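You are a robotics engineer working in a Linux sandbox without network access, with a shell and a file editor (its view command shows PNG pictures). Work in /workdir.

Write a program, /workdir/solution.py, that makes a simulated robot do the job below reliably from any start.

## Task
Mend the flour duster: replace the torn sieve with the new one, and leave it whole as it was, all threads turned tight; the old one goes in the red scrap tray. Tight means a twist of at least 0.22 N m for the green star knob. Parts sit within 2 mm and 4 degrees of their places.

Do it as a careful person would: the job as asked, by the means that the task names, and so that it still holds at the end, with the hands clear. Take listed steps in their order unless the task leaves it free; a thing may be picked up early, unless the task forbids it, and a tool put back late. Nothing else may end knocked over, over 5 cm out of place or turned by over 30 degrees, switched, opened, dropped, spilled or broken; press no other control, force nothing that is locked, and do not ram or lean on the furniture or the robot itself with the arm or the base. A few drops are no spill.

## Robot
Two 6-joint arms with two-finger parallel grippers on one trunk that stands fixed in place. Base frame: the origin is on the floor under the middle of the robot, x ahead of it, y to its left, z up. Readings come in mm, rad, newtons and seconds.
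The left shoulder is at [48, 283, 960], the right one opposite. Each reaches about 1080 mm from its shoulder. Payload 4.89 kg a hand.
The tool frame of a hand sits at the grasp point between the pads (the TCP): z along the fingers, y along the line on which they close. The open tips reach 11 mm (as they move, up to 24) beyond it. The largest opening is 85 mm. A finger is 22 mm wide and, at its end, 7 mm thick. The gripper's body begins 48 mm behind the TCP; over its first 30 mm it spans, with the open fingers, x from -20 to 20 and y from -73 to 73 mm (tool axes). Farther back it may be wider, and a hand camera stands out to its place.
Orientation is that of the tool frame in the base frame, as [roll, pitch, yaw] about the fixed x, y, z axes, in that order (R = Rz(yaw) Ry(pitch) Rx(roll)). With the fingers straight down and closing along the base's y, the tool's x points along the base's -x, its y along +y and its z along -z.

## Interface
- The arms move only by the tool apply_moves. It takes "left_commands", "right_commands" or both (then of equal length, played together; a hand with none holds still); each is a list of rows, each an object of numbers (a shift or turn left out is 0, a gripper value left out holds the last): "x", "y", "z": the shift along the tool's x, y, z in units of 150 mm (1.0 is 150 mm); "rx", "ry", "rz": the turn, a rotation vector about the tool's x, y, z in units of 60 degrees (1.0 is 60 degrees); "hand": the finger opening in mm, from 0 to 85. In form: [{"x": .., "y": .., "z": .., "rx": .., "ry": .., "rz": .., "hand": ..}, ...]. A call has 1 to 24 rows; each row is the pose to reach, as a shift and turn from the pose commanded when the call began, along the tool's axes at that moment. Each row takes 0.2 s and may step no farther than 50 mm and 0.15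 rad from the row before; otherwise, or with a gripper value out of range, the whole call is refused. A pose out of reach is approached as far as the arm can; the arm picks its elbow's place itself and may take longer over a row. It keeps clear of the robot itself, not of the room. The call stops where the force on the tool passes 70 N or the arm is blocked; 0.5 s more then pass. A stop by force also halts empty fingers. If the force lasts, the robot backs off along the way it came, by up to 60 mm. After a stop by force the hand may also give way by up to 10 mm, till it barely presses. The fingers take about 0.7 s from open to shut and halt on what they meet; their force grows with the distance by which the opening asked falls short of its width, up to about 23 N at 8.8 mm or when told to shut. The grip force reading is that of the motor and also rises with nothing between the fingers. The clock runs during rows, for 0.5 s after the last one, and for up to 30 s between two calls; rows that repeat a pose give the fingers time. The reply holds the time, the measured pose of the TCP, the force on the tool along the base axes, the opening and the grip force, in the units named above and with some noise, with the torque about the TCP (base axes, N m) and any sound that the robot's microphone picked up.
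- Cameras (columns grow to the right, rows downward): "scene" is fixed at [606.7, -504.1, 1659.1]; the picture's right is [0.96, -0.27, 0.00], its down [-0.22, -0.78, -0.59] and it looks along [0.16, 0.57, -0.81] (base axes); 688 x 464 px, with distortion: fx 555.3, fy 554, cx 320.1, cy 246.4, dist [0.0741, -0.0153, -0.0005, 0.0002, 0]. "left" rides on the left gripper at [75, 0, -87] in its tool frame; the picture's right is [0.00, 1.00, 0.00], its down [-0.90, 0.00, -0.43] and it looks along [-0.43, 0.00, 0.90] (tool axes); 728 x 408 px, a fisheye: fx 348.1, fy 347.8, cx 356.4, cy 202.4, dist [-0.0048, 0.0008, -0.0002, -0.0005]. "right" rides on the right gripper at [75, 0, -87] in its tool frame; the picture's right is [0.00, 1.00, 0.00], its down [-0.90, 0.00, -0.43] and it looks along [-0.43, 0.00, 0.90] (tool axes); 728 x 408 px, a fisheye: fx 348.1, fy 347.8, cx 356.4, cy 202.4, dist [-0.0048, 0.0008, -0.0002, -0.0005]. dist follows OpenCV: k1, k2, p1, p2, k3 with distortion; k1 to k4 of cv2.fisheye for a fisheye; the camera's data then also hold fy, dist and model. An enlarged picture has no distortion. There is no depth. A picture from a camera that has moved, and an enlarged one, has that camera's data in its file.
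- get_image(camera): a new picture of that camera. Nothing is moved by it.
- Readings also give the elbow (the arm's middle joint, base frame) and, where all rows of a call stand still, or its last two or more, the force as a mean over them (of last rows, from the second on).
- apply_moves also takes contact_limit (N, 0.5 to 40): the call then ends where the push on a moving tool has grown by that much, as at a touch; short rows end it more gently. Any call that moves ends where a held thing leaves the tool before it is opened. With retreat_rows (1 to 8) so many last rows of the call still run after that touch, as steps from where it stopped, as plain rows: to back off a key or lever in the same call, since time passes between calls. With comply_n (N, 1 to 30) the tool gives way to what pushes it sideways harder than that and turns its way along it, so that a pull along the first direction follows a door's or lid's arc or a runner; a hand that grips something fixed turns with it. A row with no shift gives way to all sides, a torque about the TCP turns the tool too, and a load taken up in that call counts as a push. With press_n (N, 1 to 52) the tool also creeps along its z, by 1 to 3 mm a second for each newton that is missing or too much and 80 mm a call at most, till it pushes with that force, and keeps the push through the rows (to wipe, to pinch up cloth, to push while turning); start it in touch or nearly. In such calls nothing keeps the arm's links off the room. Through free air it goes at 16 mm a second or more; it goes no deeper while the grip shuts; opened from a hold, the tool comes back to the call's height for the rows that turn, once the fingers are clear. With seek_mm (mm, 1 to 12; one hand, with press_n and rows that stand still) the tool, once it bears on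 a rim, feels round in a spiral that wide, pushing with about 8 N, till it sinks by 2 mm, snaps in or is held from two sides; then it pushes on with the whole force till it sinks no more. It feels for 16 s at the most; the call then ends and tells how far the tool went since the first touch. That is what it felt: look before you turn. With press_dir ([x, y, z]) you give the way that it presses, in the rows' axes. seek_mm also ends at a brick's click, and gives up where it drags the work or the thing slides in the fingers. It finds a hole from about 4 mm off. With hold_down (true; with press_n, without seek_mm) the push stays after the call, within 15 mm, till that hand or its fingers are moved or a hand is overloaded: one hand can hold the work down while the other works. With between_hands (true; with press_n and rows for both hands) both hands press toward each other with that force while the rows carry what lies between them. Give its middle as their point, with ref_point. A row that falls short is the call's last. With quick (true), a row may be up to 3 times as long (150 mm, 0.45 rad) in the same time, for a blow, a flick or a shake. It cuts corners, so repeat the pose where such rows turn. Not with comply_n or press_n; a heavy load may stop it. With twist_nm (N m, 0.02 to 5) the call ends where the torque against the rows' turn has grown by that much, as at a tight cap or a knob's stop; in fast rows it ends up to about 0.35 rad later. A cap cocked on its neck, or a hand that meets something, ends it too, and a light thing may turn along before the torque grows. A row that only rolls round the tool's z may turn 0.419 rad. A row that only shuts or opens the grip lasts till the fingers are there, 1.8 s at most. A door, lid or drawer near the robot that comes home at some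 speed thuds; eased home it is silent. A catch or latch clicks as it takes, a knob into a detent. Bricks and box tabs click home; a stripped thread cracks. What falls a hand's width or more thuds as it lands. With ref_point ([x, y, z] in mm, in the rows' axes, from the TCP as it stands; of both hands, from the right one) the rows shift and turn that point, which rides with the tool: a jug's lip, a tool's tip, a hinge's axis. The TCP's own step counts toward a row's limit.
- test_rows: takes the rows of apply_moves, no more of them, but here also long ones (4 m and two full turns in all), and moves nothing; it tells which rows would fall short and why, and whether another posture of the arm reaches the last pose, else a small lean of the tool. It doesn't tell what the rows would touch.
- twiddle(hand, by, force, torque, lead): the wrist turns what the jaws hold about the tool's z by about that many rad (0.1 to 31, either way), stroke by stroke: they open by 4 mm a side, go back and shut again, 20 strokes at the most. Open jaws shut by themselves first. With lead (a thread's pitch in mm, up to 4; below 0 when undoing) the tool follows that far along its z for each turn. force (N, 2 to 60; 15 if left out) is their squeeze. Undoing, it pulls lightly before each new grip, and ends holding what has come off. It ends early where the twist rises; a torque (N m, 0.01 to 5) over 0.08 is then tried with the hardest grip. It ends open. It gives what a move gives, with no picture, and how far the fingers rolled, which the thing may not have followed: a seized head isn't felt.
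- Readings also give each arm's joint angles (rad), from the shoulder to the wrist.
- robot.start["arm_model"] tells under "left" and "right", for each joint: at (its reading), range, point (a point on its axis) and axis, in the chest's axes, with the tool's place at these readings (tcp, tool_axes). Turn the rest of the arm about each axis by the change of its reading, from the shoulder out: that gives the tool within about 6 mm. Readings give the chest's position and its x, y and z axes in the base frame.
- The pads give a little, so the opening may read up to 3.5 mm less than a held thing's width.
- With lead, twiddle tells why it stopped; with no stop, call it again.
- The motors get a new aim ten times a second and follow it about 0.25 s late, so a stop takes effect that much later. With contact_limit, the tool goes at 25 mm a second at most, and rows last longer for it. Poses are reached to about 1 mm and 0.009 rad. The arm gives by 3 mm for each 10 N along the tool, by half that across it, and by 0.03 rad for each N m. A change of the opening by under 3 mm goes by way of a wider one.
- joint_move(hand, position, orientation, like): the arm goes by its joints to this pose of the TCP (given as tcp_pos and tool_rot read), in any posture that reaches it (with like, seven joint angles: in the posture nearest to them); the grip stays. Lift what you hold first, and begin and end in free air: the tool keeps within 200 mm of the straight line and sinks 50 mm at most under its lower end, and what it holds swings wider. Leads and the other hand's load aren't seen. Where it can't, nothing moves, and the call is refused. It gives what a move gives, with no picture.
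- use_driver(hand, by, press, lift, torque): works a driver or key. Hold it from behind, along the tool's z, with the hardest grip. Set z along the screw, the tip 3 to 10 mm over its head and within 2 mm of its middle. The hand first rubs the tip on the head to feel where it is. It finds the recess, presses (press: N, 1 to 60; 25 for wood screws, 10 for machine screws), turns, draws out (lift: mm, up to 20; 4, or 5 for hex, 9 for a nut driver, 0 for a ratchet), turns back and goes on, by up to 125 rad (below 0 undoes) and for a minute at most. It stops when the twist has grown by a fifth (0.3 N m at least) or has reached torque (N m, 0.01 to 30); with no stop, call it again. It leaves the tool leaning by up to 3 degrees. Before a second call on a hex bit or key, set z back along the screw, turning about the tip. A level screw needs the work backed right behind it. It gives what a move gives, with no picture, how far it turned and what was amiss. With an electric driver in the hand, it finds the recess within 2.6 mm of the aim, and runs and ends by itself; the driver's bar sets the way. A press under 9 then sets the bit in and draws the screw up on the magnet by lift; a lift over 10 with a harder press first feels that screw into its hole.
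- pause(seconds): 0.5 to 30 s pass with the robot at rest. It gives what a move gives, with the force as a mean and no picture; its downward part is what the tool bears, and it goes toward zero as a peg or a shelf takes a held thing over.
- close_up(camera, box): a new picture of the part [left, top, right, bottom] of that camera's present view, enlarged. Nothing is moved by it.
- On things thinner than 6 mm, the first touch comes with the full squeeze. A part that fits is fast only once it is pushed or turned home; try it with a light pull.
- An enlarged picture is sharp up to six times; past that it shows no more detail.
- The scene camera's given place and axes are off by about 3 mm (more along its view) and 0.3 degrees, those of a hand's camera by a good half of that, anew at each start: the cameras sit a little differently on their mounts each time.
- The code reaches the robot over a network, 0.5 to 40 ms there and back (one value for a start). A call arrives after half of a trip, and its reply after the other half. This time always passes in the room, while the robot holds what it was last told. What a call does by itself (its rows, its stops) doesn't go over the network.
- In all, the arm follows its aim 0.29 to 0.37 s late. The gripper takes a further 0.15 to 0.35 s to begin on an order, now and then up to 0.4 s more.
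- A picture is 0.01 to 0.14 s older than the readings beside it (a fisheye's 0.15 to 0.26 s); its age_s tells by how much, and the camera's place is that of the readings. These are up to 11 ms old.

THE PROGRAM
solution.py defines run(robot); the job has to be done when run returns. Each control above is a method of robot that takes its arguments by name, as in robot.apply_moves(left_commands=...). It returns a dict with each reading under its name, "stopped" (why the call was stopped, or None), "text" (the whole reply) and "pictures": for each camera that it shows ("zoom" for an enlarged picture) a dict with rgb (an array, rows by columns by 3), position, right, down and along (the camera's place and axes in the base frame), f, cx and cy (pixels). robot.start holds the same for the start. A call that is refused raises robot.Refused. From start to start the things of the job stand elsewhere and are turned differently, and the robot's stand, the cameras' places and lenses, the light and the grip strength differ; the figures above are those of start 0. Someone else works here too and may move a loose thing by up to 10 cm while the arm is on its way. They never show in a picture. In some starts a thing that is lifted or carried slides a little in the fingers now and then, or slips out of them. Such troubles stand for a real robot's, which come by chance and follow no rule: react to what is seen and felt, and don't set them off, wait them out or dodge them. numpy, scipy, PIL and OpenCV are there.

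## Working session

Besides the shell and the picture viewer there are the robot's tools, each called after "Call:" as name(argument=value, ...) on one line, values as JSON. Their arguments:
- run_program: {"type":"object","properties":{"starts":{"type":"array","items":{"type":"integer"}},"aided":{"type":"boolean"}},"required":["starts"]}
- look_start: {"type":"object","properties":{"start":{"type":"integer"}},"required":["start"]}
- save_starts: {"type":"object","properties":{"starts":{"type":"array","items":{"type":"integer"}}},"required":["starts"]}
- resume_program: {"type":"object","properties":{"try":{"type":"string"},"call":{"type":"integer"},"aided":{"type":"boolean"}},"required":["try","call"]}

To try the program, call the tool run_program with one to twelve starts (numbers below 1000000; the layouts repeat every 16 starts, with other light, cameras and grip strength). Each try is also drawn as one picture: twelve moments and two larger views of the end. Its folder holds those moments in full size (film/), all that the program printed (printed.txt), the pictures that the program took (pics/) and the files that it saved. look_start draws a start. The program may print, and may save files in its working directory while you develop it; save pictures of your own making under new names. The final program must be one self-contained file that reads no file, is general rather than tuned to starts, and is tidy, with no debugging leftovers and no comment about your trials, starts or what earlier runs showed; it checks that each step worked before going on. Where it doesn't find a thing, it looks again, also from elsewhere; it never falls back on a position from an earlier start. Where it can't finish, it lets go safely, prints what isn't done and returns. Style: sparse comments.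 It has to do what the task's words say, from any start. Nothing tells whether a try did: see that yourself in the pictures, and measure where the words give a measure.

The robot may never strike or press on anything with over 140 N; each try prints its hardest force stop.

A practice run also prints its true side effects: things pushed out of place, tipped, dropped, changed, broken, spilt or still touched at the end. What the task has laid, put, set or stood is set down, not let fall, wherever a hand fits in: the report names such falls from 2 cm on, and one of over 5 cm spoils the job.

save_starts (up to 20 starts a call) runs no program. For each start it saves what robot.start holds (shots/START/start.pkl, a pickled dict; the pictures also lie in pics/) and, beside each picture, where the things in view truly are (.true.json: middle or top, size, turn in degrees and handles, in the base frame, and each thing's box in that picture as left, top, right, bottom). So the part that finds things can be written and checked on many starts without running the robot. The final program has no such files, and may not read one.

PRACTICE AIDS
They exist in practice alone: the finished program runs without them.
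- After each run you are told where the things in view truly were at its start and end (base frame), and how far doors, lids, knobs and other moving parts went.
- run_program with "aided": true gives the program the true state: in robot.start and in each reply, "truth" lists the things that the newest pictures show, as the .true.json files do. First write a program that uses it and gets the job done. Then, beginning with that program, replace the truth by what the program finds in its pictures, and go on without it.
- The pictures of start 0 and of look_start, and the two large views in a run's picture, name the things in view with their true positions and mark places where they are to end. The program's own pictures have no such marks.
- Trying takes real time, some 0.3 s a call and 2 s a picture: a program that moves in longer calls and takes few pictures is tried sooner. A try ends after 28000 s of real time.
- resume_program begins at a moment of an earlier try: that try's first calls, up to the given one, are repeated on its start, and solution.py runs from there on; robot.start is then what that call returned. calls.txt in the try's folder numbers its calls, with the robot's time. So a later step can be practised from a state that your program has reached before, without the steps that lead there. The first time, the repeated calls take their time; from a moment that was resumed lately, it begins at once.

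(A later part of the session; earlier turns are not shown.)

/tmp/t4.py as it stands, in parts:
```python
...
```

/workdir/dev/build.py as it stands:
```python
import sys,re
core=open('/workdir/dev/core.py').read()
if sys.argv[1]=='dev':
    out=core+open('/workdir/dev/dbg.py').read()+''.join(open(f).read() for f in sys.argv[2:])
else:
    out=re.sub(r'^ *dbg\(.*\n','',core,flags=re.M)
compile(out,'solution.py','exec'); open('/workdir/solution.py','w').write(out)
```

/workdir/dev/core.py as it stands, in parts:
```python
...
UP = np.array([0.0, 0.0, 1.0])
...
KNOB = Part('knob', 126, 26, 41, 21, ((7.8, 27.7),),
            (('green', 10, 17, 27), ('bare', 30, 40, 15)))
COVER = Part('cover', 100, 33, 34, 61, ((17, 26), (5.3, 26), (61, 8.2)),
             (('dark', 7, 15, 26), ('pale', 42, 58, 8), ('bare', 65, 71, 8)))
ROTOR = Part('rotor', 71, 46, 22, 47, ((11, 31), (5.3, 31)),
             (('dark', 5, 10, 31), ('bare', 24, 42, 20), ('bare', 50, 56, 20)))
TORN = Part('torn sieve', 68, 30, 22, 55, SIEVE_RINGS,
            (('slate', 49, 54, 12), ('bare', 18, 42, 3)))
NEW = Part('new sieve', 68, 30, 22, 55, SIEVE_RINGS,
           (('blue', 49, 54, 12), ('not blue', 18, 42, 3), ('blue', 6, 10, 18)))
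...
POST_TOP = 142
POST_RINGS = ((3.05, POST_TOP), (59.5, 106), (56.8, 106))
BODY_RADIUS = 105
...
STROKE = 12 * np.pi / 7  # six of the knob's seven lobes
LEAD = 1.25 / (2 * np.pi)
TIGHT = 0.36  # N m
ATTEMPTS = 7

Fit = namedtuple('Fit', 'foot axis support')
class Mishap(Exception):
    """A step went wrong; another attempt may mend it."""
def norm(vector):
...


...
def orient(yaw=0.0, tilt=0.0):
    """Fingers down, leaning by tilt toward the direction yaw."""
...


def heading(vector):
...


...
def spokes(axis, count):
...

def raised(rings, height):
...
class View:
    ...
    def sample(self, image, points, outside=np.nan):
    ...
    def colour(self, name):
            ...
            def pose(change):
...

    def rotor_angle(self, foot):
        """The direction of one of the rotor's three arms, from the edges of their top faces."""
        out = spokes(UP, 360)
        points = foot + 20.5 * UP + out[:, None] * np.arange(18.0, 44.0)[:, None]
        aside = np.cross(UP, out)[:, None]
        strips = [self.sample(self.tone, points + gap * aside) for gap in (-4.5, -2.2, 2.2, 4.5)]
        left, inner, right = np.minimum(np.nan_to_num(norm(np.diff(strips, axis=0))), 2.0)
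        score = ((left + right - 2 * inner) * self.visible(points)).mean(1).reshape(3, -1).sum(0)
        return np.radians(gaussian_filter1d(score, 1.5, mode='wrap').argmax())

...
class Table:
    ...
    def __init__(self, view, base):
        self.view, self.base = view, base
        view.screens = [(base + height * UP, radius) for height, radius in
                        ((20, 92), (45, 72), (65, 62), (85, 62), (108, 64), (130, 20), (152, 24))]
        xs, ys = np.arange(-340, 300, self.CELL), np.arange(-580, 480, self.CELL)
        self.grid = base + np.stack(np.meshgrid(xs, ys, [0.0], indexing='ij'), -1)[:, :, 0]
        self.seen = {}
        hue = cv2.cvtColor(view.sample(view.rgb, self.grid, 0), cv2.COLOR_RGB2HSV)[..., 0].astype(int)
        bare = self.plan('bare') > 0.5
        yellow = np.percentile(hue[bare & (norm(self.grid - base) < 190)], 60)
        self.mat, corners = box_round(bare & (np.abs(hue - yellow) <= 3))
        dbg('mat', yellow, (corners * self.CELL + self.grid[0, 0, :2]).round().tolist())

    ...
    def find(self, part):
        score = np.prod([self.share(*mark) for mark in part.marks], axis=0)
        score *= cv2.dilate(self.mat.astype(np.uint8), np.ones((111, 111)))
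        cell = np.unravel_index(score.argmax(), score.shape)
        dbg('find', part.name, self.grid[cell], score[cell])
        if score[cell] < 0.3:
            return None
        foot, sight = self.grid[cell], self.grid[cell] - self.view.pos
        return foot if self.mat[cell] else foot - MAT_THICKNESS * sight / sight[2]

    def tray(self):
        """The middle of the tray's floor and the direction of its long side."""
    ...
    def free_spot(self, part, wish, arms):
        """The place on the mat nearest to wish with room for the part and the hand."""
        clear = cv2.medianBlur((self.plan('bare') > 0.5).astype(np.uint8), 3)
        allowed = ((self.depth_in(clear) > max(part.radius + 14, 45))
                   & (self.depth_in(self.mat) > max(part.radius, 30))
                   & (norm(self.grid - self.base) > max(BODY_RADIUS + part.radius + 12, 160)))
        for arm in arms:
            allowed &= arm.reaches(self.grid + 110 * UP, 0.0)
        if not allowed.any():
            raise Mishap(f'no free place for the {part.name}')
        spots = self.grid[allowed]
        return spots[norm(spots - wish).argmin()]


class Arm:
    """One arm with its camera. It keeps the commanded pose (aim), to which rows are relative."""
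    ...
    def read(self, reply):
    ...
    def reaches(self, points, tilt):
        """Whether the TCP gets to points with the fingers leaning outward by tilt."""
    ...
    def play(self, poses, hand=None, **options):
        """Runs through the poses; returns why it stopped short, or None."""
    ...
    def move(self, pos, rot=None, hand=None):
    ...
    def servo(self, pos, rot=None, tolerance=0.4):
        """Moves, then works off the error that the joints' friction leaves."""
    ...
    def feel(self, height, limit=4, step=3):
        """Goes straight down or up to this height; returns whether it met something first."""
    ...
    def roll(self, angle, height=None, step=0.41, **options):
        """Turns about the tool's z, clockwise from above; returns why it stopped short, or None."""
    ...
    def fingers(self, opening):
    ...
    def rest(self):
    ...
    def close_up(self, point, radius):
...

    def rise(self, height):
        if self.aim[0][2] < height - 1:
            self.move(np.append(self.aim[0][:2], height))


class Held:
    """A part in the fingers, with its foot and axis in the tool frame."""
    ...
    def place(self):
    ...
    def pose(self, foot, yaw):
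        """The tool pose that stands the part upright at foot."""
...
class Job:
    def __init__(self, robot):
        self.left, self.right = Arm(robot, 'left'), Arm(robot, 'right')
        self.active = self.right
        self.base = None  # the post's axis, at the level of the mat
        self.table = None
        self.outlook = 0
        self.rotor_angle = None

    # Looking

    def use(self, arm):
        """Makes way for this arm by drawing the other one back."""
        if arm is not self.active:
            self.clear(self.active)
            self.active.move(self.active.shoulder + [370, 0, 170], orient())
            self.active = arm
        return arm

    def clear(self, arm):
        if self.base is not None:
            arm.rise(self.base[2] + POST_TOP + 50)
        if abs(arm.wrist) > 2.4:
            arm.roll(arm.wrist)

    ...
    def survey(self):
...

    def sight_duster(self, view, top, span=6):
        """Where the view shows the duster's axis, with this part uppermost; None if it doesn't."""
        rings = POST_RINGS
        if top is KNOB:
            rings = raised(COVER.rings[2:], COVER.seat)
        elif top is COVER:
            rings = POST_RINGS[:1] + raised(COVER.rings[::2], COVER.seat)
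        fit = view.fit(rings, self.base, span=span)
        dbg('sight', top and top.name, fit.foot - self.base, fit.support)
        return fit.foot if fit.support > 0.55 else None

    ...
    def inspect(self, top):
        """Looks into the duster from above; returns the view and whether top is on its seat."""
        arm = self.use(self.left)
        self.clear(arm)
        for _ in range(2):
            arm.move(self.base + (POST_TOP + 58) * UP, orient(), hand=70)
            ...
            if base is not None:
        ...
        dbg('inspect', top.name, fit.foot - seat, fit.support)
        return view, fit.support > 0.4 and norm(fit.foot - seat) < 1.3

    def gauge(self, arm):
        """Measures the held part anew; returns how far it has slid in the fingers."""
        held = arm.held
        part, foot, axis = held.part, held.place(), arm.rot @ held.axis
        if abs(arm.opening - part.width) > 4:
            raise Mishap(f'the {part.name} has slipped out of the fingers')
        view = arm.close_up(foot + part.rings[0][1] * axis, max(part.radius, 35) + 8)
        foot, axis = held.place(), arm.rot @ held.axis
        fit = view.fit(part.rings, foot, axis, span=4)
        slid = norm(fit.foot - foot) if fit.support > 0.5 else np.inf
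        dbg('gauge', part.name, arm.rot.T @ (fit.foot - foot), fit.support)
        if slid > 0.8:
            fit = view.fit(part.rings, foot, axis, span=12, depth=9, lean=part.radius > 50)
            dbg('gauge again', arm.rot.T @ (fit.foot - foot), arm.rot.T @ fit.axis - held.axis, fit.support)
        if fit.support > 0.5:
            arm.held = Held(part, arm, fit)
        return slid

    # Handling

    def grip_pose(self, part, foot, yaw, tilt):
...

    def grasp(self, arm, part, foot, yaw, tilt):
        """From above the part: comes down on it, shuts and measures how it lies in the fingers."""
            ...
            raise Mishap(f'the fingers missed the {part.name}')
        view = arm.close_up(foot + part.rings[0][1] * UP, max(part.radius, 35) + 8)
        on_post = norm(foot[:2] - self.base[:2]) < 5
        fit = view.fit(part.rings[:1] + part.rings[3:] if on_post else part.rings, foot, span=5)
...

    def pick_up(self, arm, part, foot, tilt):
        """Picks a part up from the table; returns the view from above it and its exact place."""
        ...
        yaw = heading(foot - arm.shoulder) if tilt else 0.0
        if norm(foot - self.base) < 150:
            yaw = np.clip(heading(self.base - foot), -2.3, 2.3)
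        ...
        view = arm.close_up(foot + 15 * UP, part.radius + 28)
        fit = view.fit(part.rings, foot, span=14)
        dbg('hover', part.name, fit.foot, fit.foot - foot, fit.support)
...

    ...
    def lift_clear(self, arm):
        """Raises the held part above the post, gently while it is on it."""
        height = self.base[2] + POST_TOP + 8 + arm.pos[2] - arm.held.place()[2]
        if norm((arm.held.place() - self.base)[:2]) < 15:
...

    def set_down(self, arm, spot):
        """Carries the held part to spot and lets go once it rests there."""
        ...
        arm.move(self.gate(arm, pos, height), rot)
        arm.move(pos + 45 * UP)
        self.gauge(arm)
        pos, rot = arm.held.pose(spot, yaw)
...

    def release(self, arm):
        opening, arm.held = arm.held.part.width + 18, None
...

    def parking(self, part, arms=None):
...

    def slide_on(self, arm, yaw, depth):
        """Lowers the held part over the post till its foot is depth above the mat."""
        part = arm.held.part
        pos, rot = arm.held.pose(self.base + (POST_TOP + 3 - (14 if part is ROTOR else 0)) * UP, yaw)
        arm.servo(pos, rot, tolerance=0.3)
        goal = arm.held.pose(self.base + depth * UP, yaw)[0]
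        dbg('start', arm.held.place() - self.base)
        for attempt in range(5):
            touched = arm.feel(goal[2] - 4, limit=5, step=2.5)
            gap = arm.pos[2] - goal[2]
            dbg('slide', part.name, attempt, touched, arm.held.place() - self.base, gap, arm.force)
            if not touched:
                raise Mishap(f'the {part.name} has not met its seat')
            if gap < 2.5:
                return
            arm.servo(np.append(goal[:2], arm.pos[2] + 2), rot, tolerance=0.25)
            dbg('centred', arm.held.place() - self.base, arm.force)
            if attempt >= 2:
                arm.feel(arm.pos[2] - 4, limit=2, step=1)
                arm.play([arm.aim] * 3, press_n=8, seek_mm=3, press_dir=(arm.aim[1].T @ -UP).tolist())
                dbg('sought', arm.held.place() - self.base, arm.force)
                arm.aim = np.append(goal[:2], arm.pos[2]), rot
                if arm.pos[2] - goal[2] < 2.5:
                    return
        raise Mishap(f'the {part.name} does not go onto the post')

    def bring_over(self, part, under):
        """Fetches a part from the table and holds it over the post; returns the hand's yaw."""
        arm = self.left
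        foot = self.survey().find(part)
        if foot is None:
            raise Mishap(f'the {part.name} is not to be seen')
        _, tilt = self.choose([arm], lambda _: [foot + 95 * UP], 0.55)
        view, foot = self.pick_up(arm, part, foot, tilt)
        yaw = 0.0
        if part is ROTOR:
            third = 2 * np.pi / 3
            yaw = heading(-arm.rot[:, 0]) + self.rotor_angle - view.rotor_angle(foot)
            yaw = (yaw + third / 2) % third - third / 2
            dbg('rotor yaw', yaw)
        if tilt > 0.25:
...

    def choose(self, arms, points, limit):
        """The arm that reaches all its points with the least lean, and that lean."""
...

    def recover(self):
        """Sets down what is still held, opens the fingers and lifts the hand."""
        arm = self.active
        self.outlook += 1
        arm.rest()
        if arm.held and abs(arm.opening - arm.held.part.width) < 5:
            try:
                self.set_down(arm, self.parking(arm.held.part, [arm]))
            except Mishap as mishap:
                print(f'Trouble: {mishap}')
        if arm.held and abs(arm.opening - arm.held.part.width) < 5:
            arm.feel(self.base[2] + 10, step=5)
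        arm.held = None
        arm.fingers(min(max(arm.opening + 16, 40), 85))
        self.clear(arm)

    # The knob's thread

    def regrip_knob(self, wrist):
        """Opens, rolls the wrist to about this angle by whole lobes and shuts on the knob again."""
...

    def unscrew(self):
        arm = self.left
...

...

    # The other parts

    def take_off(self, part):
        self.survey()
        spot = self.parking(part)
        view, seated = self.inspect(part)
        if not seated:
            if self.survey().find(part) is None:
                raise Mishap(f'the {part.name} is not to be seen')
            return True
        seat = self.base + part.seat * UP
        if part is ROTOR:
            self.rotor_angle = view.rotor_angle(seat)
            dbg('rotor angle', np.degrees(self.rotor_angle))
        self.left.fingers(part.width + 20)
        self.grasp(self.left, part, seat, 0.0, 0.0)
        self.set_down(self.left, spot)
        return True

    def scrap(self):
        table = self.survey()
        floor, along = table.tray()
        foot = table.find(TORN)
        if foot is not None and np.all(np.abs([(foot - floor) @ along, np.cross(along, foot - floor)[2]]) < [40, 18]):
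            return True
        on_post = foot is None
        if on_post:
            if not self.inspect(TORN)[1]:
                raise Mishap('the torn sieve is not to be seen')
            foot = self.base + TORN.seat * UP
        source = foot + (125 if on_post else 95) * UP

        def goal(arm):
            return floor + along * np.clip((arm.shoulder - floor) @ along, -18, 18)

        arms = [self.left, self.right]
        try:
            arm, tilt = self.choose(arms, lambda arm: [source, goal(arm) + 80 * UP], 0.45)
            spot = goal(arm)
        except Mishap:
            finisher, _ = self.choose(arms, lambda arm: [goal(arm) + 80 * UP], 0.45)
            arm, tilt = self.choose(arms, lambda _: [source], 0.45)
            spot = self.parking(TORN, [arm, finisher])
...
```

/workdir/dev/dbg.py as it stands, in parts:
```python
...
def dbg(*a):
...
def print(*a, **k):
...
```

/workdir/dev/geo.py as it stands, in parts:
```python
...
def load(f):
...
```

```bash
cd /workdir && python - <<'E'
p='/workdir/dev/core.py'; s=open(p).read()
def rep(a,b,n=1):
    global s
    assert s.count(a)==n,(s.count(a),a)
    s=s.replace(a,b)
def block(a,b,new):
    global s
    i=s.index(a); j=s.index(b,i) if b else len(s)
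    s=s[:i]+new+s[j:]
rep("(('slate', 49, 54, 12), ('bare', 18, 42, 3)))","(('slate', 49, 54, 12), ('bare', 18, 42, 3), ('not bare', 6, 10, 18)))")
rep("TIGHT = 0.36  # N m\n","SNUG, TIGHT = 0.13, 0.33  # N m\nCLEARANCE = 28  # of a carried part over the post\n")
rep("""        score *= cv2.dilate(self.mat.astype(np.uint8), np.ones((111, 111)))
""","""        score *= cv2.dilate(self.mat.astype(np.uint8), np.ones((111, 111)))
        score *= norm(self.grid - self.base) > BODY_RADIUS
""")
rep("""                   & (norm(self.grid - self.base) > max(BODY_RADIUS + part.radius + 12, 160)))
""","""                   & (norm(self.grid - self.base) > max(BODY_RADIUS + part.radius + 12, 160))
                   & (norm(self.grid - self.base - [75, 0, 0]) > 125) & ~self.taken)
""")
rep("""        self.seen = {}
""","""        self.seen = {}
        self.taken = np.zeros(self.grid.shape[:2], bool)
""")
rep("""    def rotor_angle(self, foot):""","""    def measure(self, part, foot, axis=UP, span=6):
        \"\"\"Fits a part that should be near foot, in height and tilt too if need be.\"\"\"
        fit = self.fit(part.rings, foot, axis, span)
        if fit.support < 0.65:
            free = self.fit(part.rings, foot, axis, span + 4, depth=9, lean=part.radius > 50)
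            if free.support > fit.support + 0.15:
                return free
        return fit

    def rotor_angle(self, foot):""")
rep("""        self.rotor_angle = None
""","""        self.rotor_angle = None
        self.scrapped = False
""")
block("    def gauge(self, arm):","    # Handling",'''    def gauge(self, arm):
        """Measures the held part anew; returns how far it has slid in the fingers."""
        held = arm.held
        part, foot, axis = held.part, held.place(), arm.rot @ held.axis
        view = arm.close_up(foot + (part.rings[0][1] - 6) * axis, max(part.radius, 35) + 12)
        if not arm.holds():
            raise Mishap(f'the {part.name} has slipped out of the fingers')
        foot, axis = held.place(), arm.rot @ held.axis
        fit = view.fit(part.rings, foot, axis, span=4)
        dbg('gauge', part.name, arm.rot.T @ (fit.foot - foot), fit.support)
        if fit.support < 0.55 or norm(fit.foot - foot) > 0.8:
            fit = max((view.fit(part.rings, foot - sunk * UP, axis, 8, depth=3, lean=part.radius > 50)
                       for sunk in range(0, 28, 6)), key=lambda fit: fit.support)
            dbg('gauge again', arm.rot.T @ (fit.foot - foot), arm.rot.T @ fit.axis - held.axis, fit.support)
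        if fit.support < 0.55:
            return np.inf
        arm.held = Held(part, arm, fit)
        return norm(fit.foot - foot)

''')
rep("""    def rise(self, height):""","""    def holds(self):
        return self.held is not None and abs(self.opening - self.held.part.width) < 5

    def rise(self, height):""")
block("        view = arm.close_up(foot + part.rings[0][1] * UP, max(part.radius, 35) + 8)\n        on_post","    def pick_up(",'''        fit = Fit(foot, UP, 1.0)
        if norm(foot[:2] - self.base[:2]) > 5:
            view = arm.close_up(foot + part.rings[0][1] * UP, max(part.radius, 35) + 8)
            fit = view.measure(part, foot, span=5)
            dbg('in hand', fit.foot - foot, fit.axis, fit.support)
        if fit.support < 0.4:
            raise Mishap(f'the {part.name} does not lie well in the fingers')
        arm.held = Held(part, arm, fit)

''')
rep("if norm(foot - self.base) < 150:","if norm(foot - self.base) < 158:")
rep("fit = view.fit(part.rings, foot, span=14)","fit = view.measure(part, foot, span=14)")
rep("height = self.base[2] + POST_TOP + 8 + arm.pos[2] - arm.held.place()[2]","height = self.base[2] + POST_TOP + CLEARANCE + arm.pos[2] - arm.held.place()[2]")
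block("        arm.move(pos + 45 * UP)\n","    def release(",'''        arm.move(pos + 55 * UP)
        self.gauge(arm)
        pos, rot = arm.held.pose(spot, yaw)
        arm.servo(pos + 45 * UP, rot, tolerance=1.5)
        touched = arm.feel(pos[2] + 8, step=5) or arm.feel(pos[2] - 14, step=2)
        gap = arm.held.place()[2] - spot[2]
        dbg('set down', part.name, spot, touched, gap, arm.force)
        if touched and gap > 9:
            gap = 0 if self.gauge(arm) == np.inf else arm.held.place()[2] - spot[2]
        if not touched or gap > 9:
            self.table.taken |= norm(self.table.grid - spot) < 110
            raise Mishap(f'the {part.name} found no level place to rest')
        self.release(arm)

''')
block("    def slide_on(","    def choose(",'''    def slide_on(self, arm, yaw, depth):
        """Lowers the held part over the post till its foot is depth above the mat."""
        part = arm.held.part
        pos, rot = arm.held.pose(self.base + (POST_TOP + 3 - (14 if part is ROTOR else 0)) * UP, yaw)
        goal = arm.held.pose(self.base + depth * UP, yaw)[0]
        arm.servo(np.append(pos[:2], arm.aim[0][2]), rot, tolerance=0.8)
        if arm.feel(pos[2], step=5):
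            raise Mishap(f'the {part.name} met something above the post')
        arm.servo(pos, rot, tolerance=0.3)
        dbg('start', arm.held.place() - self.base)
        down = (rot.T @ -UP).tolist()
        circle = spokes(UP, 9)[np.arange(14) % 9] * np.minimum(np.arange(14), 4)[:, None] * 0.55
        for attempt in range(6):
            touched = arm.feel(goal[2] - 4, limit=5, step=2.5)
            dbg('slide', part.name, attempt, touched, arm.held.place() - self.base, arm.force)
            if not touched:
                raise Mishap(f'the {part.name} has not met its seat')
            if arm.pos[2] - goal[2] < 2.5:
                return
            middle = np.append(goal[:2], arm.pos[2])
            if attempt < 3:
                arm.play([(middle + aside, rot) for aside in [*circle, 0]], press_n=6, press_dir=down)
            elif attempt < 5:
                arm.play([arm.aim] * 3, press_n=8, seek_mm=4, press_dir=down)
            dbg('wiggled', arm.held.place() - self.base, arm.force)
            arm.servo(np.append(goal[:2], arm.pos[2] + 2), rot)
        raise Mishap(f'the {part.name} does not go onto the post')

    def bring_over(self, part, foot, under):
        """Fetches a part from the table and holds it over the post; returns the hand's yaw."""
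        arm = self.left
        _, tilt = self.choose([arm], lambda _: [foot + 95 * UP], 0.55)
        view, foot = self.pick_up(arm, part, foot, tilt)
        yaw = 0.0
        if part is ROTOR:
            third = 2 * np.pi / 3
            yaw = heading(-arm.rot[:, 0]) + self.rotor_angle - view.rotor_angle(foot)
            yaw = (yaw + third / 2) % third - third / 2
            dbg('rotor yaw', yaw)
        if arm.held.axis[2] > -np.cos(0.27):
            self.set_down(arm, self.parking(part))
            return None
        self.lift_clear(arm)
        over = (POST_TOP + CLEARANCE) * UP
        aside = np.array([0, 112 * np.sign(foot[1] - self.base[1] + 0.5), 0])
        self.base = self.sight_from(*arm.held.pose(over + aside, yaw), under)[1]
        arm.move(*arm.held.pose(self.base + over, yaw))
        if self.gauge(arm) > 1.0:
            raise Mishap(f'the {part.name} has slid in the fingers')
        return yaw

''')
block("    def sight_duster(","    def gauge(",'''    def sight_duster(self, view, top, places=((0, 0),), span=6):
        """Where the view shows the duster's axis, with this part uppermost; None if it doesn't."""
        rings = POST_RINGS
        if top is KNOB:
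            rings = raised(COVER.rings[2:], COVER.seat)
        elif top is COVER:
            rings = POST_RINGS[:1] + raised(COVER.rings[::2], COVER.seat)
        if self.active.held:
            view.screens = [(self.active.held.place() + 10 * UP, self.active.held.part.radius + 4)]
        fit = max((view.fit(rings, self.base + [x, y, 0], span=span) for x, y in places),
                  key=lambda fit: fit.support)
        dbg('sight', top and top.name, fit.foot - self.base, fit.support)
        return fit.foot if fit.support > 0.55 else None

    def sight_from(self, offset, rot, top, hand=None):
        """Looks at the duster from this offset, searching for it if it has been shifted."""
        arm = self.left
        for _ in range(2):
            arm.move(self.base + offset, rot, hand)
            view = arm.close_up(self.base + 105 * UP, 78)
            base = self.sight_duster(view, top)
            if base is not None:
                return view, base if norm(base - self.base) > (1.5 if arm.held else 0) else self.base
            arm.move(self.base + [-110 if arm.held else -70, 130 if arm.held else 0, 310], orient(0, 0.15))
            places = [(x, y) for x in range(-90, 91, 60) for y in range(-90, 91, 60)]
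            base = self.sight_duster(arm.close_up(self.base + 110 * UP, 190), top, places, 30)
            if base is None:
                break
            self.base = base
        raise Mishap('the duster is not to be seen')

    def inspect(self, top):
        """Looks into the duster from above; returns the view and whether top is on its seat."""
        self.clear(self.use(self.left))
        view, self.base = self.sight_from((POST_TOP + 58) * UP, orient(), top, hand=70)
        seat = self.base + top.seat * UP
        fit = view.fit(top.rings[:1] + top.rings[3:], seat, span=3)
        dbg('inspect', top.name, fit.foot - seat, fit.support)
        return view, fit.support > 0.4 and norm(fit.foot - seat) < 1.3

''')
block("    def recover(","    # The knob's thread",'''    def recover(self):
        """Sets down what is still held, opens the fingers and lifts the hand."""
        arm = self.active
        self.outlook += 1
        arm.rest()
        for _ in range(2):
            if arm.holds():
                self.attempt(lambda: self.set_down(arm, self.parking(arm.held.part, [arm])))
        if arm.holds():
            arm.feel(self.base[2] + 10, step=5)
        arm.held = None
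        arm.fingers(min(max(arm.opening + 16, 40), 85))
        self.clear(arm)

''')
block("    def unscrew(","    # The other parts",'''    def reach_knob(self):
        """Brings the open fingers round the knob; returns False if it is not on the post."""
        arm = self.left
        view, _ = self.inspect(KNOB)
        if view.sample(view.colour('green'), self.base + 156 * UP + 14 * spokes(UP, 24)[None], 0.0).mean() < 0.5:
            return False
        arm.servo(self.base + (KNOB.seat + KNOB.grip + 30) * UP, tolerance=1.0)
        if arm.feel(self.base[2] + KNOB.seat + KNOB.grip + 4, step=5):
            raise Mishap('the fingers met something above the knob')
        return True

    def unscrew(self):
        arm = self.left
        self.survey()
        spot = self.parking(KNOB)
        if not self.reach_knob():
            return True
        for _ in range(14):
            self.regrip_knob(-STROKE / 2)
            stop = arm.roll(-STROKE, arm.aim[0][2] + STROKE * LEAD)
            if stop:
                raise Mishap(f'the knob does not turn: {stop}')
            height = arm.pos[2]
            pos, rot = arm.aim
            arm.play([(pos + 3.5 * UP, rot)] * 4)
            dbg('pull', arm.pos[2] - height, arm.force, arm.opening, arm.pos - self.base)
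            if arm.pos[2] - height > 1.8 and arm.force[2] > -1.5 and not arm.feel(height + 16, limit=4, step=2):
                arm.roll(arm.wrist)
                foot = self.base + (KNOB.seat + 8 + arm.pos[2] - height) * UP
                arm.held = Held(KNOB, arm, Fit(foot, UP, 1.0))
                self.set_down(arm, spot)
                return True
        raise Mishap('the knob does not come off its thread')

    def turn_against(self, torque, angle, **options):
        """Turns the knob clockwise; returns whether it resisted with this torque."""
        stop = self.left.roll(angle, twist_nm=torque, **options)
        dbg('turn', torque, stop and stop[:20], self.left.wrist, self.left.torque, self.left.force, self.left.opening)
        if stop and 'torque' not in stop:
            raise Mishap(f'the knob does not turn: {stop}')
        return bool(stop)

    def screw_on(self):
        arm = self.left
        foot = self.survey().find(KNOB)
        if foot is not None:
            if self.bring_over(KNOB, foot, COVER) is None:
                return False
            self.slide_on(arm, 0.0, KNOB.seat + 8)
            arm.roll(arm.wrist + STROKE / 2, press_n=4)  # backward, to find the thread's start
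            arm.held = None
        elif not self.reach_knob():
            raise Mishap('the knob is not to be seen')
        for stroke in range(14):
            self.regrip_knob(STROKE / 2)
            feed = dict(height=arm.aim[0][2] - STROKE * LEAD) if stroke % 4 else dict(press_n=4)
            if self.turn_against(SNUG, STROKE, **feed):
                break
        else:
            raise Mishap('the knob does not take on its thread')
        arm.fingers(56)
        if not self.inspect(KNOB)[1]:
            self.unscrew()
            raise Mishap('the knob has jammed above its seat')
        return True

    def tighten(self):
        arm = self.left
        if not self.reach_knob():
            raise Mishap('the knob is not on the post')
        self.regrip_knob(0.5)
        if not self.turn_against(TIGHT, 0.96, step=0.04):
            raise Mishap('the knob does not draw tight')
        arm.roll(0.12, step=0.04)  # the arm springs back at the stop
        dbg('tight', arm.wrist, arm.torque, arm.opening)
        arm.fingers(56)
        return self.inspect(KNOB)[1]

''')
block("    def take_off(",None,'''    def take_off(self, part):
        self.survey()
        spot = self.parking(part)
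        view, seated = self.inspect(part)
        if not seated:
            self.seek(part)
            return True
        seat = self.base + part.seat * UP
        if part is ROTOR and self.rotor_angle is None:
            self.rotor_angle = view.rotor_angle(seat)
            dbg('rotor angle', np.degrees(self.rotor_angle))
        self.left.fingers(part.width + 20)
        self.grasp(self.left, part, seat, 0.0, 0.0)
        self.set_down(self.left, spot)
        return True

    def seek(self, part):
        foot = self.survey().find(part)
        if foot is None:
            raise Mishap(f'the {part.name} is not to be seen')
        return foot

    def scrap(self):
        """Takes the torn sieve to the tray, by way of the mat if one arm does not reach both."""
        floor, along = self.survey().tray()
        foot = self.table.find(TORN)
        if foot is not None and (np.abs((foot - floor) @ np.column_stack([along, np.cross(UP, along)])) < [42, 20]).all():
            return True
        on_post = not self.scrapped and self.inspect(TORN)[1]
        if on_post:
            foot = self.base + TORN.seat * UP
        elif foot is None:
            raise Mishap('the torn sieve is not to be seen')
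        source = foot + (POST_TOP + CLEARANCE - TORN.seat + TORN.grip if on_post else 95) * UP

        def goal(arm):
            return floor + along * np.clip((arm.shoulder - floor) @ along, -18, 18)

        arms = [self.left, self.right]
        try:
            arm, tilt = self.choose(arms, lambda arm: [source, goal(arm) + 85 * UP], 0.45)
            spot = goal(arm)
        except Mishap:
            finisher, _ = self.choose(arms, lambda arm: [goal(arm) + 85 * UP], 0.45)
            arm, tilt = self.choose(arms, lambda _: [source], 0.45)
            spot = self.parking(TORN, [arm, finisher])
        dbg('scrap', arm.name, tilt, spot)
        if on_post:
            yaw = heading(foot - arm.shoulder) if tilt else 0.0
            pos, rot = self.grip_pose(TORN, foot, yaw, tilt)
            self.use(arm).move(pos + 100 * UP, rot, hand=TORN.width + 20)
            if self.sight_duster(arm.close_up(self.base + 105 * UP, 78), TORN) is None:
                raise Mishap('the duster is not where it was')
            self.grasp(arm, TORN, foot, yaw, tilt)
        else:
            self.pick_up(arm, TORN, foot, tilt)
        self.set_down(arm, spot)
        self.scrapped = True
        return False

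    def put_on(self, part, under):
        arm = self.left
        foot = self.survey().find(part)
        if foot is not None:
            yaw = self.bring_over(part, foot, under)
            if yaw is None:
                return False
            self.slide_on(arm, yaw, part.seat)
            self.release(arm)
        if not self.inspect(part)[1]:
            raise Mishap(f'the {part.name} is not on its seat')
        return True

    # Keeping at it

    def attempt(self, action, *arguments):
        """What the action returns, or None after a mishap."""
        try:
            return action(*arguments)
        except (Mishap, self.refused) as mishap:
            print(f'Trouble: {mishap}')
            return None

    def persist(self, step, *arguments):
        """Repeats a step till it reports that its goal is reached."""
        self.outlook = 0
        for _ in range(ATTEMPTS):
            outcome = self.attempt(step, *arguments)
            if outcome:
                return True
            if outcome is None:
                self.attempt(self.recover)
        return False


def run(robot):
    job = Job(robot)
    steps = [('find the duster', job.find_duster),
             ('unscrew the knob', job.unscrew),
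             ('take the cover off', job.take_off, COVER),
             ('take the rotor out', job.take_off, ROTOR),
             ('put the torn sieve in the tray', job.scrap),
             ('put the new sieve in', job.put_on, NEW, None),
             ('put the rotor back', job.put_on, ROTOR, NEW),
             ('put the cover back', job.put_on, COVER, ROTOR),
             ('screw the knob on', job.screw_on),
             ('tighten the knob', job.tighten),
             ('check that the torn sieve lies in the tray', job.scrap)]
    while steps and job.persist(*steps[0][1:]):
        dbg('DONE', steps[0][0])
        steps.pop(0)
    job.attempt(job.withdraw, job.active)
    print('Not done: ' + '; '.join(step[0] for step in steps) if steps else 'The duster is mended.')
''')
block("    def use(self, arm):","    def clear(self, arm):",'''    def use(self, arm):
        """Makes way for this arm by drawing the other one back."""
        if arm is not self.active:
            self.withdraw(self.active)
            self.active = arm
        return arm

    def withdraw(self, arm):
        self.clear(arm)
        arm.move(arm.shoulder + [370, 0, 170], orient())

''')
rep("""        self.active = self.right
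""","""        self.active = self.right
        self.refused = robot.Refused
""")
rep("""        return view, fit.support > 0.4 and norm(fit.foot - seat) < 1.3""","""        return view, bool(fit.support > 0.4 and norm(fit.foot - seat) < 1.3)""")
open(p,'w').write(s)
E
python dev/build.py dev; python /tmp/t4.py runs/017_start{1,9,12} | cut -c1-230 | awk 'NR%2==0'; ls shots; python - <<'E'
import sys,json,glob,types; sys.path.insert(0,'/workdir')
import numpy as np, solution as S
for s in range(16):
    T={}
    for f in glob.glob(f'/workdir/shots/{s}/pics/*.true.json'):
        j=json.load(open(f)); j=j if isinstance(j,list) else j.get('things',j)
        for t in j: T[t['name']]=t.get('centre',t.get('middle',t.get('top')))
    k=np.array(T['green star knob'],float); out=[]
    for side in (1,-1):
        a=types.SimpleNamespace(shoulder=np.array([60,420*side,960.]))
        out.append([next((round(t,2) for t in np.arange(0,.6,.05) if S.Arm.reaches(a,np.r_[p[:2],z],t)),None) for p,z in ((k,968),(k+[0,-112,0],968),(k+[0,112,0],968),(T['red scrap tray'],838),(T['new sieve'],845))])
    print(s,k[:2],T['red scrap tray'][:2],T['new sieve'][:2],[[None if x is None else float(x) for x in o] for o in out])
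E
```

```text
017_start1 87 [920.0, -190.0] tray [ 921 -191.75] [182. 138.] | new [ 704 -218] 0.923 | torn [ 738 -196] 0.047 | knob [702 253] 0.997 | cover [1042 181] 0.147 | rotor [630 97] 0.247 | 
017_start1 127 [920.0, -190.0] tray [ 921 -190.75] [184. 138.] | new [ 704 -218] 0.962 | torn [860 253] 0.192 | knob [702 253] 0.999 | cover [888 305] 0.999 | rotor [638 203] 0.356 | 
017_start1 173 [920.0, -190.0] tray [ 921 -190.75] [184. 138.] | new [ 704 -218] 0.965 | torn [870 249] 0.198 | knob [702 253] 0.989 | cover [888 303] 0.999 | rotor [718 -24] 0.873 | 
017_start1 213 [920.0, -190.0] tray [ 920 -191.75] [182. 136.] | new [ 702 -216] 0.901 | torn [830 295] 0.170 | knob [702 253] 0.992 | cover [882 301] 0.627 | rotor [716 -22] 0.863 | 
017_start1 249 [920.0, -190.0] tray [ 921 -190.75] [184. 138.] | new [ 704 -218] 0.973 | torn [874 251] 0.199 | knob [702 253] 0.995 | cover [888 305] 1.000 | rotor [720 -24] 0.864 | 
017_start9 28 [875.0, 25.0] tray [877 23.62] [182. 138.] | new [668 146] 0.954 | torn [590 88] 0.051 | knob [1070 -173] 0.000 | cover [1032 110] 0.185 | rotor [590 72] 0.317 | 
017_start9 121 [875.0, 25.0] tray [877 23.62] [182. 138.] | new [668 144] 0.956 | torn [846 492] 0.185 | knob [696 454] 0.991 | cover [892 502] 0.997 | rotor [590 76] 0.266 | 
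017_start9 162 [875.0, 25.0] tray [877 21.62] [182. 138.] | new [668 146] 0.955 | torn [838 512] 0.193 | knob [698 454] 0.992 | cover [892 504] 1.000 | rotor [764 386] 0.237 | 
017_start9 215 [875.0, 25.0] tray [876 23.62] [182. 140.] | new [668 144] 0.944 | torn [876 40] 0.628 | knob [696 452] 0.992 | cover [892 504] 0.997 | rotor [754 530] 0.852 | 
017_start9 253 [875.0, 25.0] tray [876 23.62] [182. 140.] | new [ 490 -275] 0.000 | torn [876 40] 0.635 | knob [696 454] 0.985 | cover [892 504] 0.999 | rotor [752 530] 0.845 | 
017_start9 329 [875.0, 25.0] tray [876 23.62] [182. 140.] | new [ 490 -275] 0.000 | torn [876 40] 0.632 | knob [696 454] 0.994 | cover [1034 108] 0.180 | rotor [590 90] 0.354 | 
017_start12 87 [973.0, 16.0] tray [970 14.01] [180. 132.] | new [780 26] 0.908 | torn [774 76] 0.147 | knob [768 460] 0.998 | cover [648 456] 0.211 | rotor [798 286] 0.195 | 
017_start12 135 [973.0, 16.0] tray [971 13.01] [182. 134.] | new [780 24] 0.926 | torn [892 454] 0.215 | knob [768 460] 0.994 | cover [906 510] 0.982 | rotor [760 214] 0.780 | 
017_start12 165 [973.0, 16.0] tray [973 15.01] [186. 138.] | new [780 24] 0.952 | torn [974 30] 0.625 | knob [766 460] 0.978 | cover [906 510] 0.995 | rotor [764 212] 0.842 | 
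017_start12 175 [973.0, 16.0] tray [976 92.43] [139 48.84] | ay is not wholly in view | new [778 26] 0.867 | torn [890 454] 0.194 | knob [766 460] 0.992 | cover [646 530] 0.186 | rotor [758 216] 0.635 | 
017_start12 185 [973.0, 16.0] tray [972 15.01] [186. 140.] | new [780 24] 0.943 | torn [974 30] 0.626 | knob [768 460] 0.981 | cover [906 510] 0.992 | rotor [764 212] 0.843 | 
0
1
10
11
12
13
14
15
2
3
4
5
6
7
8
9
0 [780. 129.] [873.0, -173.0] [701.0, -68.0] [[0.0, 0.0, 0.0, 0.5, 0.0], [0.15, 0.0, 0.45, 0.0, 0.0]]
1 [821. 105.] [920.0, -190.0] [705.0, -219.0] [[0.0, 0.0, 0.0, None, 0.05], [0.2, 0.0, 0.5, 0.0, 0.0]]
2 [776. 152.] [878.0, -131.0] [672.0, -56.0] [[0.0, 0.0, 0.0, 0.4, 0.0], [0.2, 0.0, 0.5, 0.0, 0.0]]
3 [843. 118.] [925.0, -125.0] [769.0, -178.0] [[0.0, 0.05, 0.0, 0.55, 0.1], [0.3, 0.1, None, 0.05, 0.0]]
4 [744. 120.] [866.0, -155.0] [669.0, -175.0] [[0.0, 0.0, 0.0, 0.4, 0.0], [0.0, 0.0, 0.3, 0.0, 0.0]]
5 [845. 247.] [920.0, -56.0] [766.0, 22.0] [[0.0, 0.0, 0.0, 0.35, 0.0], [None, 0.35, None, 0.15, 0.0]]
6 [791. 262.] [868.0, 64.0] [696.0, 72.0] [[0.0, 0.0, 0.0, 0.0, 0.0], [0.55, 0.25, None, 0.2, 0.0]]
7 [731. 153.] [877.0, -154.0] [684.0, -187.0] [[0.0, 0.0, 0.0, 0.45, 0.0], [0.05, 0.0, 0.35, 0.0, 0.0]]
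8 [737. 217.] [875.0, -25.0] [689.0, -79.0] [[0.0, 0.0, 0.0, 0.1, 0.0], [0.25, 0.0, None, 0.05, 0.0]]
9 [831. 305.] [875.0, 25.0] [670.0, 146.0] [[0.0, 0.0, 0.0, 0.05, 0.0], [None, 0.45, None, 0.1, 0.0]]
10 [834.  99.] [875.0, -175.0] [671.0, -103.0] [[0.0, 0.05, 0.0, 0.5, 0.0], [0.25, 0.05, 0.55, 0.0, 0.0]]
11 [772. 273.] [881.0, -47.0] [667.0, -73.0] [[0.0, 0.0, 0.0, 0.2, 0.0], [0.5, 0.2, None, 0.0, 0.0]]
12 [901. 312.] [973.0, 16.0] [783.0, 24.0] [[0.0, 0.0, 0.0, 0.45, 0.0], [None, None, None, 0.5, 0.0]]
13 [847. 113.] [923.0, -105.0] [762.0, -145.0] [[0.0, 0.1, 0.0, 0.5, 0.0], [0.3, 0.1, None, 0.1, 0.0]]
14 [779. 234.] [875.0, -25.0] [683.0, 62.0] [[0.0, 0.0, 0.0, 0.1, 0.0], [0.4, 0.1, None, 0.05, 0.0]]
15 [732. 124.] [868.0, -119.0] [675.0, -54.0] [[0.0, 0.0, 0.0, 0.3, 0.0], [0.0, 0.0, 0.25, 0.0, 0.0]]
```

```bash
cd /workdir && python - <<'E'
p='/workdir/dev/core.py'; s=open(p).read()
def rep(a,b,n=1):
    global s
    assert s.count(a)==n,(s.count(a),a)
    s=s.replace(a,b)
rep("if score[cell] < 0.3:","if score[cell] < 0.4:")
rep("""        aside = np.array([0, 112 * np.sign(foot[1] - self.base[1] + 0.5), 0])
""","""        aside = np.array([0, 112, 0])
        if foot[1] < self.base[1] and arm.reaches(self.base - aside + over + 50 * UP, 0.0):
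            aside = -aside
""")
open(p,'w').write(s)
E
python dev/build.py dev && python -m pyflakes dev/core.py 2>/dev/null | grep -v dbg; sed -n '/^class Job/,/# Handling/p' dev/core.py | sed -n '85,175p'
```

```text
                          for rays, (radius, height) in zip(edges, rings)]
            return np.concatenate(parts)

        result = least_squares(misses, np.append(base, np.zeros(6)), loss='soft_l1', f_scale=0.2)
        dbg('calibrated', result.x, np.median(np.abs(result.fun)))
        if len(views) < 4 or np.median(np.abs(result.fun)) > 0.5:
            raise Mishap('the views of the duster disagree')
        self.base, arm.camera_fix = result.x[:3], result.x[3:]

    def sight_duster(self, view, top, places=((0, 0),), span=6):
        """Where the view shows the duster's axis, with this part uppermost; None if it doesn't."""
        rings = POST_RINGS
        if top is KNOB:
            rings = raised(COVER.rings[2:], COVER.seat)
        elif top is COVER:
            rings = POST_RINGS[:1] + raised(COVER.rings[::2], COVER.seat)
        if self.active.held:
            view.screens = [(self.active.held.place() + 10 * UP, self.active.held.part.radius + 4)]
        fit = max((view.fit(rings, self.base + [x, y, 0], span=span) for x, y in places),
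                  key=lambda fit: fit.support)
        dbg('sight', top and top.name, fit.foot - self.base, fit.support)
        return fit.foot if fit.support > 0.55 else None

    def sight_from(self, offset, rot, top, hand=None):
        """Looks at the duster from this offset, searching for it if it has been shifted."""
        arm = self.left
        for _ in range(2):
            arm.move(self.base + offset, rot, hand)
            view = arm.close_up(self.base + 105 * UP, 78)
            base = self.sight_duster(view, top)
            if base is not None:
                return view, base if norm(base - self.base) > (1.5 if arm.held else 0) else self.base
            arm.move(self.base + [-110 if arm.held else -70, 130 if arm.held else 0, 310], orient(0, 0.15))
            places = [(x, y) for x in range(-90, 91, 60) for y in range(-90, 91, 60)]
            base = self.sight_duster(arm.close_up(self.base + 110 * UP, 190), top, places, 30)
            if base is None:
                break
            self.base = base
        raise Mishap('the duster is not to be seen')

    def inspect(self, top):
        """Looks into the duster from above; returns the view and whether top is on its seat."""
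        self.clear(self.use(self.left))
        view, self.base = self.sight_from((POST_TOP + 58) * UP, orient(), top, hand=70)
        seat = self.base + top.seat * UP
        fit = view.fit(top.rings[:1] + top.rings[3:], seat, span=3)
        dbg('inspect', top.name, fit.foot - seat, fit.support)
        return view, bool(fit.support > 0.4 and norm(fit.foot - seat) < 1.3)

    def gauge(self, arm):
        """Measures the held part anew; returns how far it has slid in the fingers."""
        held = arm.held
        part, foot, axis = held.part, held.place(), arm.rot @ held.axis
        view = arm.close_up(foot + (part.rings[0][1] - 6) * axis, max(part.radius, 35) + 12)
        if not arm.holds():
            raise Mishap(f'the {part.name} has slipped out of the fingers')
        foot, axis = held.place(), arm.rot @ held.axis
        fit = view.fit(part.rings, foot, axis, span=4)
        dbg('gauge', part.name, arm.rot.T @ (fit.foot - foot), fit.support)
        if fit.support < 0.55 or norm(fit.foot - foot) > 0.8:
            fit = max((view.fit(part.rings, foot - sunk * UP, axis, 8, depth=3, lean=part.radius > 50)
                       for sunk in range(0, 28, 6)), key=lambda fit: fit.support)
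            dbg('gauge again', arm.rot.T @ (fit.foot - foot), arm.rot.T @ fit.axis - held.axis, fit.support)
        if fit.support < 0.55:
            return np.inf
        arm.held = Held(part, arm, fit)
        return norm(fit.foot - foot)

    # Handling
```

```bash
cd /workdir && python - <<'E'
p='/workdir/dev/core.py'; s=open(p).read()
def block(a,b,new):
    global s
    i=s.index(a); j=s.index(b,i) if b else len(s)
    s=s[:i]+new+s[j:]
block("    def sight_duster(","    def sight_from(",'''    def sight_duster(self, view, top, places=((0, 0),), span=6):
        """Where the view shows the duster's axis, if top should be uppermost; None if it doesn't."""
        guises = [POST_RINGS]
        if top is KNOB:
            guises = [raised(COVER.rings[2:], COVER.seat)]
        elif top is COVER:
            guises.append(POST_RINGS[:1] + raised(COVER.rings[::2], COVER.seat))
        held = self.active.held
        view.screens = [(held.place() + 10 * UP, held.part.radius + 4)] if held else []
        depth = 3 if self.active is self.right else 0  # only the left camera is calibrated
        fit = max((view.fit(rings, self.base + [x, y, 0], UP, span, depth)
                   for rings in guises for x, y in places), key=lambda fit: fit.support)
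        dbg('sight', top and top.name, fit.foot - self.base, fit.support)
        return fit.foot if fit.support > 0.55 else None

''')
open(p,'w').write(s)
E
python dev/build.py dev
```

```text
(no output)
```

Call:
run_program(starts=[16,17,19,28], aided=true)

```text
start 16: the program ran to its end; ended at 576 s after 384 calls; force stops 0; side effects: none; picture: runs/019_start16/film.png
truly, at the start (base frame, mm): flour duster middle [776.0, 133.0, 821.0], turned -129.0 degrees; new sieve middle [701.0, -68.0, 759.0], turned -72.0 degrees; duster cover middle [780.0, 129.0, 863.0], turned -129.0 degrees; green star knob middle [780.0, 129.0, 889.0], turned -129.0 degrees; red scrap tray top [873.0, -173.0, 753.0], turned -90.0 degrees
truly, at the end (base frame, mm): flour duster middle [776.0, 133.0, 821.0], turned -129.0 degrees; duster cover middle [780.0, 130.0, 863.0], turned -129.0 degrees; green star knob middle [780.0, 130.0, 889.0], turned -8.0 degrees; torn sieve middle [876.0, -193.0, 763.0], turned -151.0 degrees; red scrap tray top [873.0, -173.0, 753.0], turned -90.0 degrees
The duster is mended.

start 17: the program ran to its end; ended at 564 s after 364 calls; force stops 0; side effects: none; picture: runs/019_start17/film.png
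truly, at the start (base frame, mm): flour duster middle [817.0, 107.0, 821.0], turned -119.0 degrees; new sieve middle [705.0, -219.0, 759.0], turned 111.0 degrees; duster cover middle [821.0, 105.0, 863.0], turned -119.0 degrees; green star knob middle [821.0, 105.0, 889.0], turned -119.0 degrees; red scrap tray top [920.0, -190.0, 753.0], turned -90.0 degrees
truly, at the end (base frame, mm): flour duster middle [816.0, 107.0, 821.0], turned -119.0 degrees; duster cover middle [821.0, 105.0, 863.0], turned -118.0 degrees; green star knob middle [821.0, 105.0, 889.0], turned 3.0 degrees; torn sieve middle [920.0, -209.0, 763.0], turned -140.0 degrees; red scrap tray top [920.0, -190.0, 753.0], turned -90.0 degrees
The duster is mended.

start 19: the program ran to its end; ended at 555 s after 360 calls; force stops 0; side effects: none; picture: runs/019_start19/film.png
truly, at the start (base frame, mm): flour duster middle [839.0, 115.0, 821.0], turned -47.0 degrees; new sieve middle [769.0, -178.0, 759.0], turned -77.0 degrees; duster cover middle [843.0, 118.0, 863.0], turned -47.0 degrees; green star knob middle [843.0, 118.0, 889.0], turned -47.0 degrees; red scrap tray top [925.0, -125.0, 753.0], turned -90.0 degrees
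truly, at the end (base frame, mm): flour duster middle [839.0, 115.0, 821.0], turned -47.0 degrees; duster cover middle [842.0, 119.0, 863.0], turned -46.0 degrees; green star knob middle [843.0, 119.0, 889.0], turned 73.0 degrees; torn sieve middle [927.0, -145.0, 763.0], turned -63.0 degrees; red scrap tray top [925.0, -125.0, 753.0], turned -90.0 degrees
Trouble: the fingers missed the rotor
The duster is mended.

start 28: the program ran to its end; ended at 706 s after 512 calls; force stops 0; side effects: none; picture: runs/019_start28/film.png
truly, at the start (base frame, mm): flour duster middle [896.0, 314.0, 821.0], turned -110.0 degrees; new sieve middle [783.0, 24.0, 759.0], turned -168.0 degrees; duster cover middle [901.0, 312.0, 863.0], turned -110.0 degrees; green star knob middle [901.0, 312.0, 889.0], turned -110.0 degrees; red scrap tray top [973.0, 16.0, 753.0], turned -90.0 degrees
truly, at the end (base frame, mm): flour duster middle [897.0, 314.0, 821.0], turned -110.0 degrees; duster cover middle [902.0, 312.0, 863.0], turned -109.0 degrees; green star knob middle [902.0, 312.0, 889.0], turned 30.0 degrees; torn sieve middle [974.0, 34.0, 763.0], turned -127.0 degrees; red scrap tray top [973.0, 16.0, 753.0], turned -90.0 degrees
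Trouble: the torn sieve is not to be seen
Trouble: the knob has slid in the fingers
Trouble: the knob has not met its seat
Trouble: the knob has slid in the fingers
Trouble: the torn sieve is not to be seen
The duster is mended.
```

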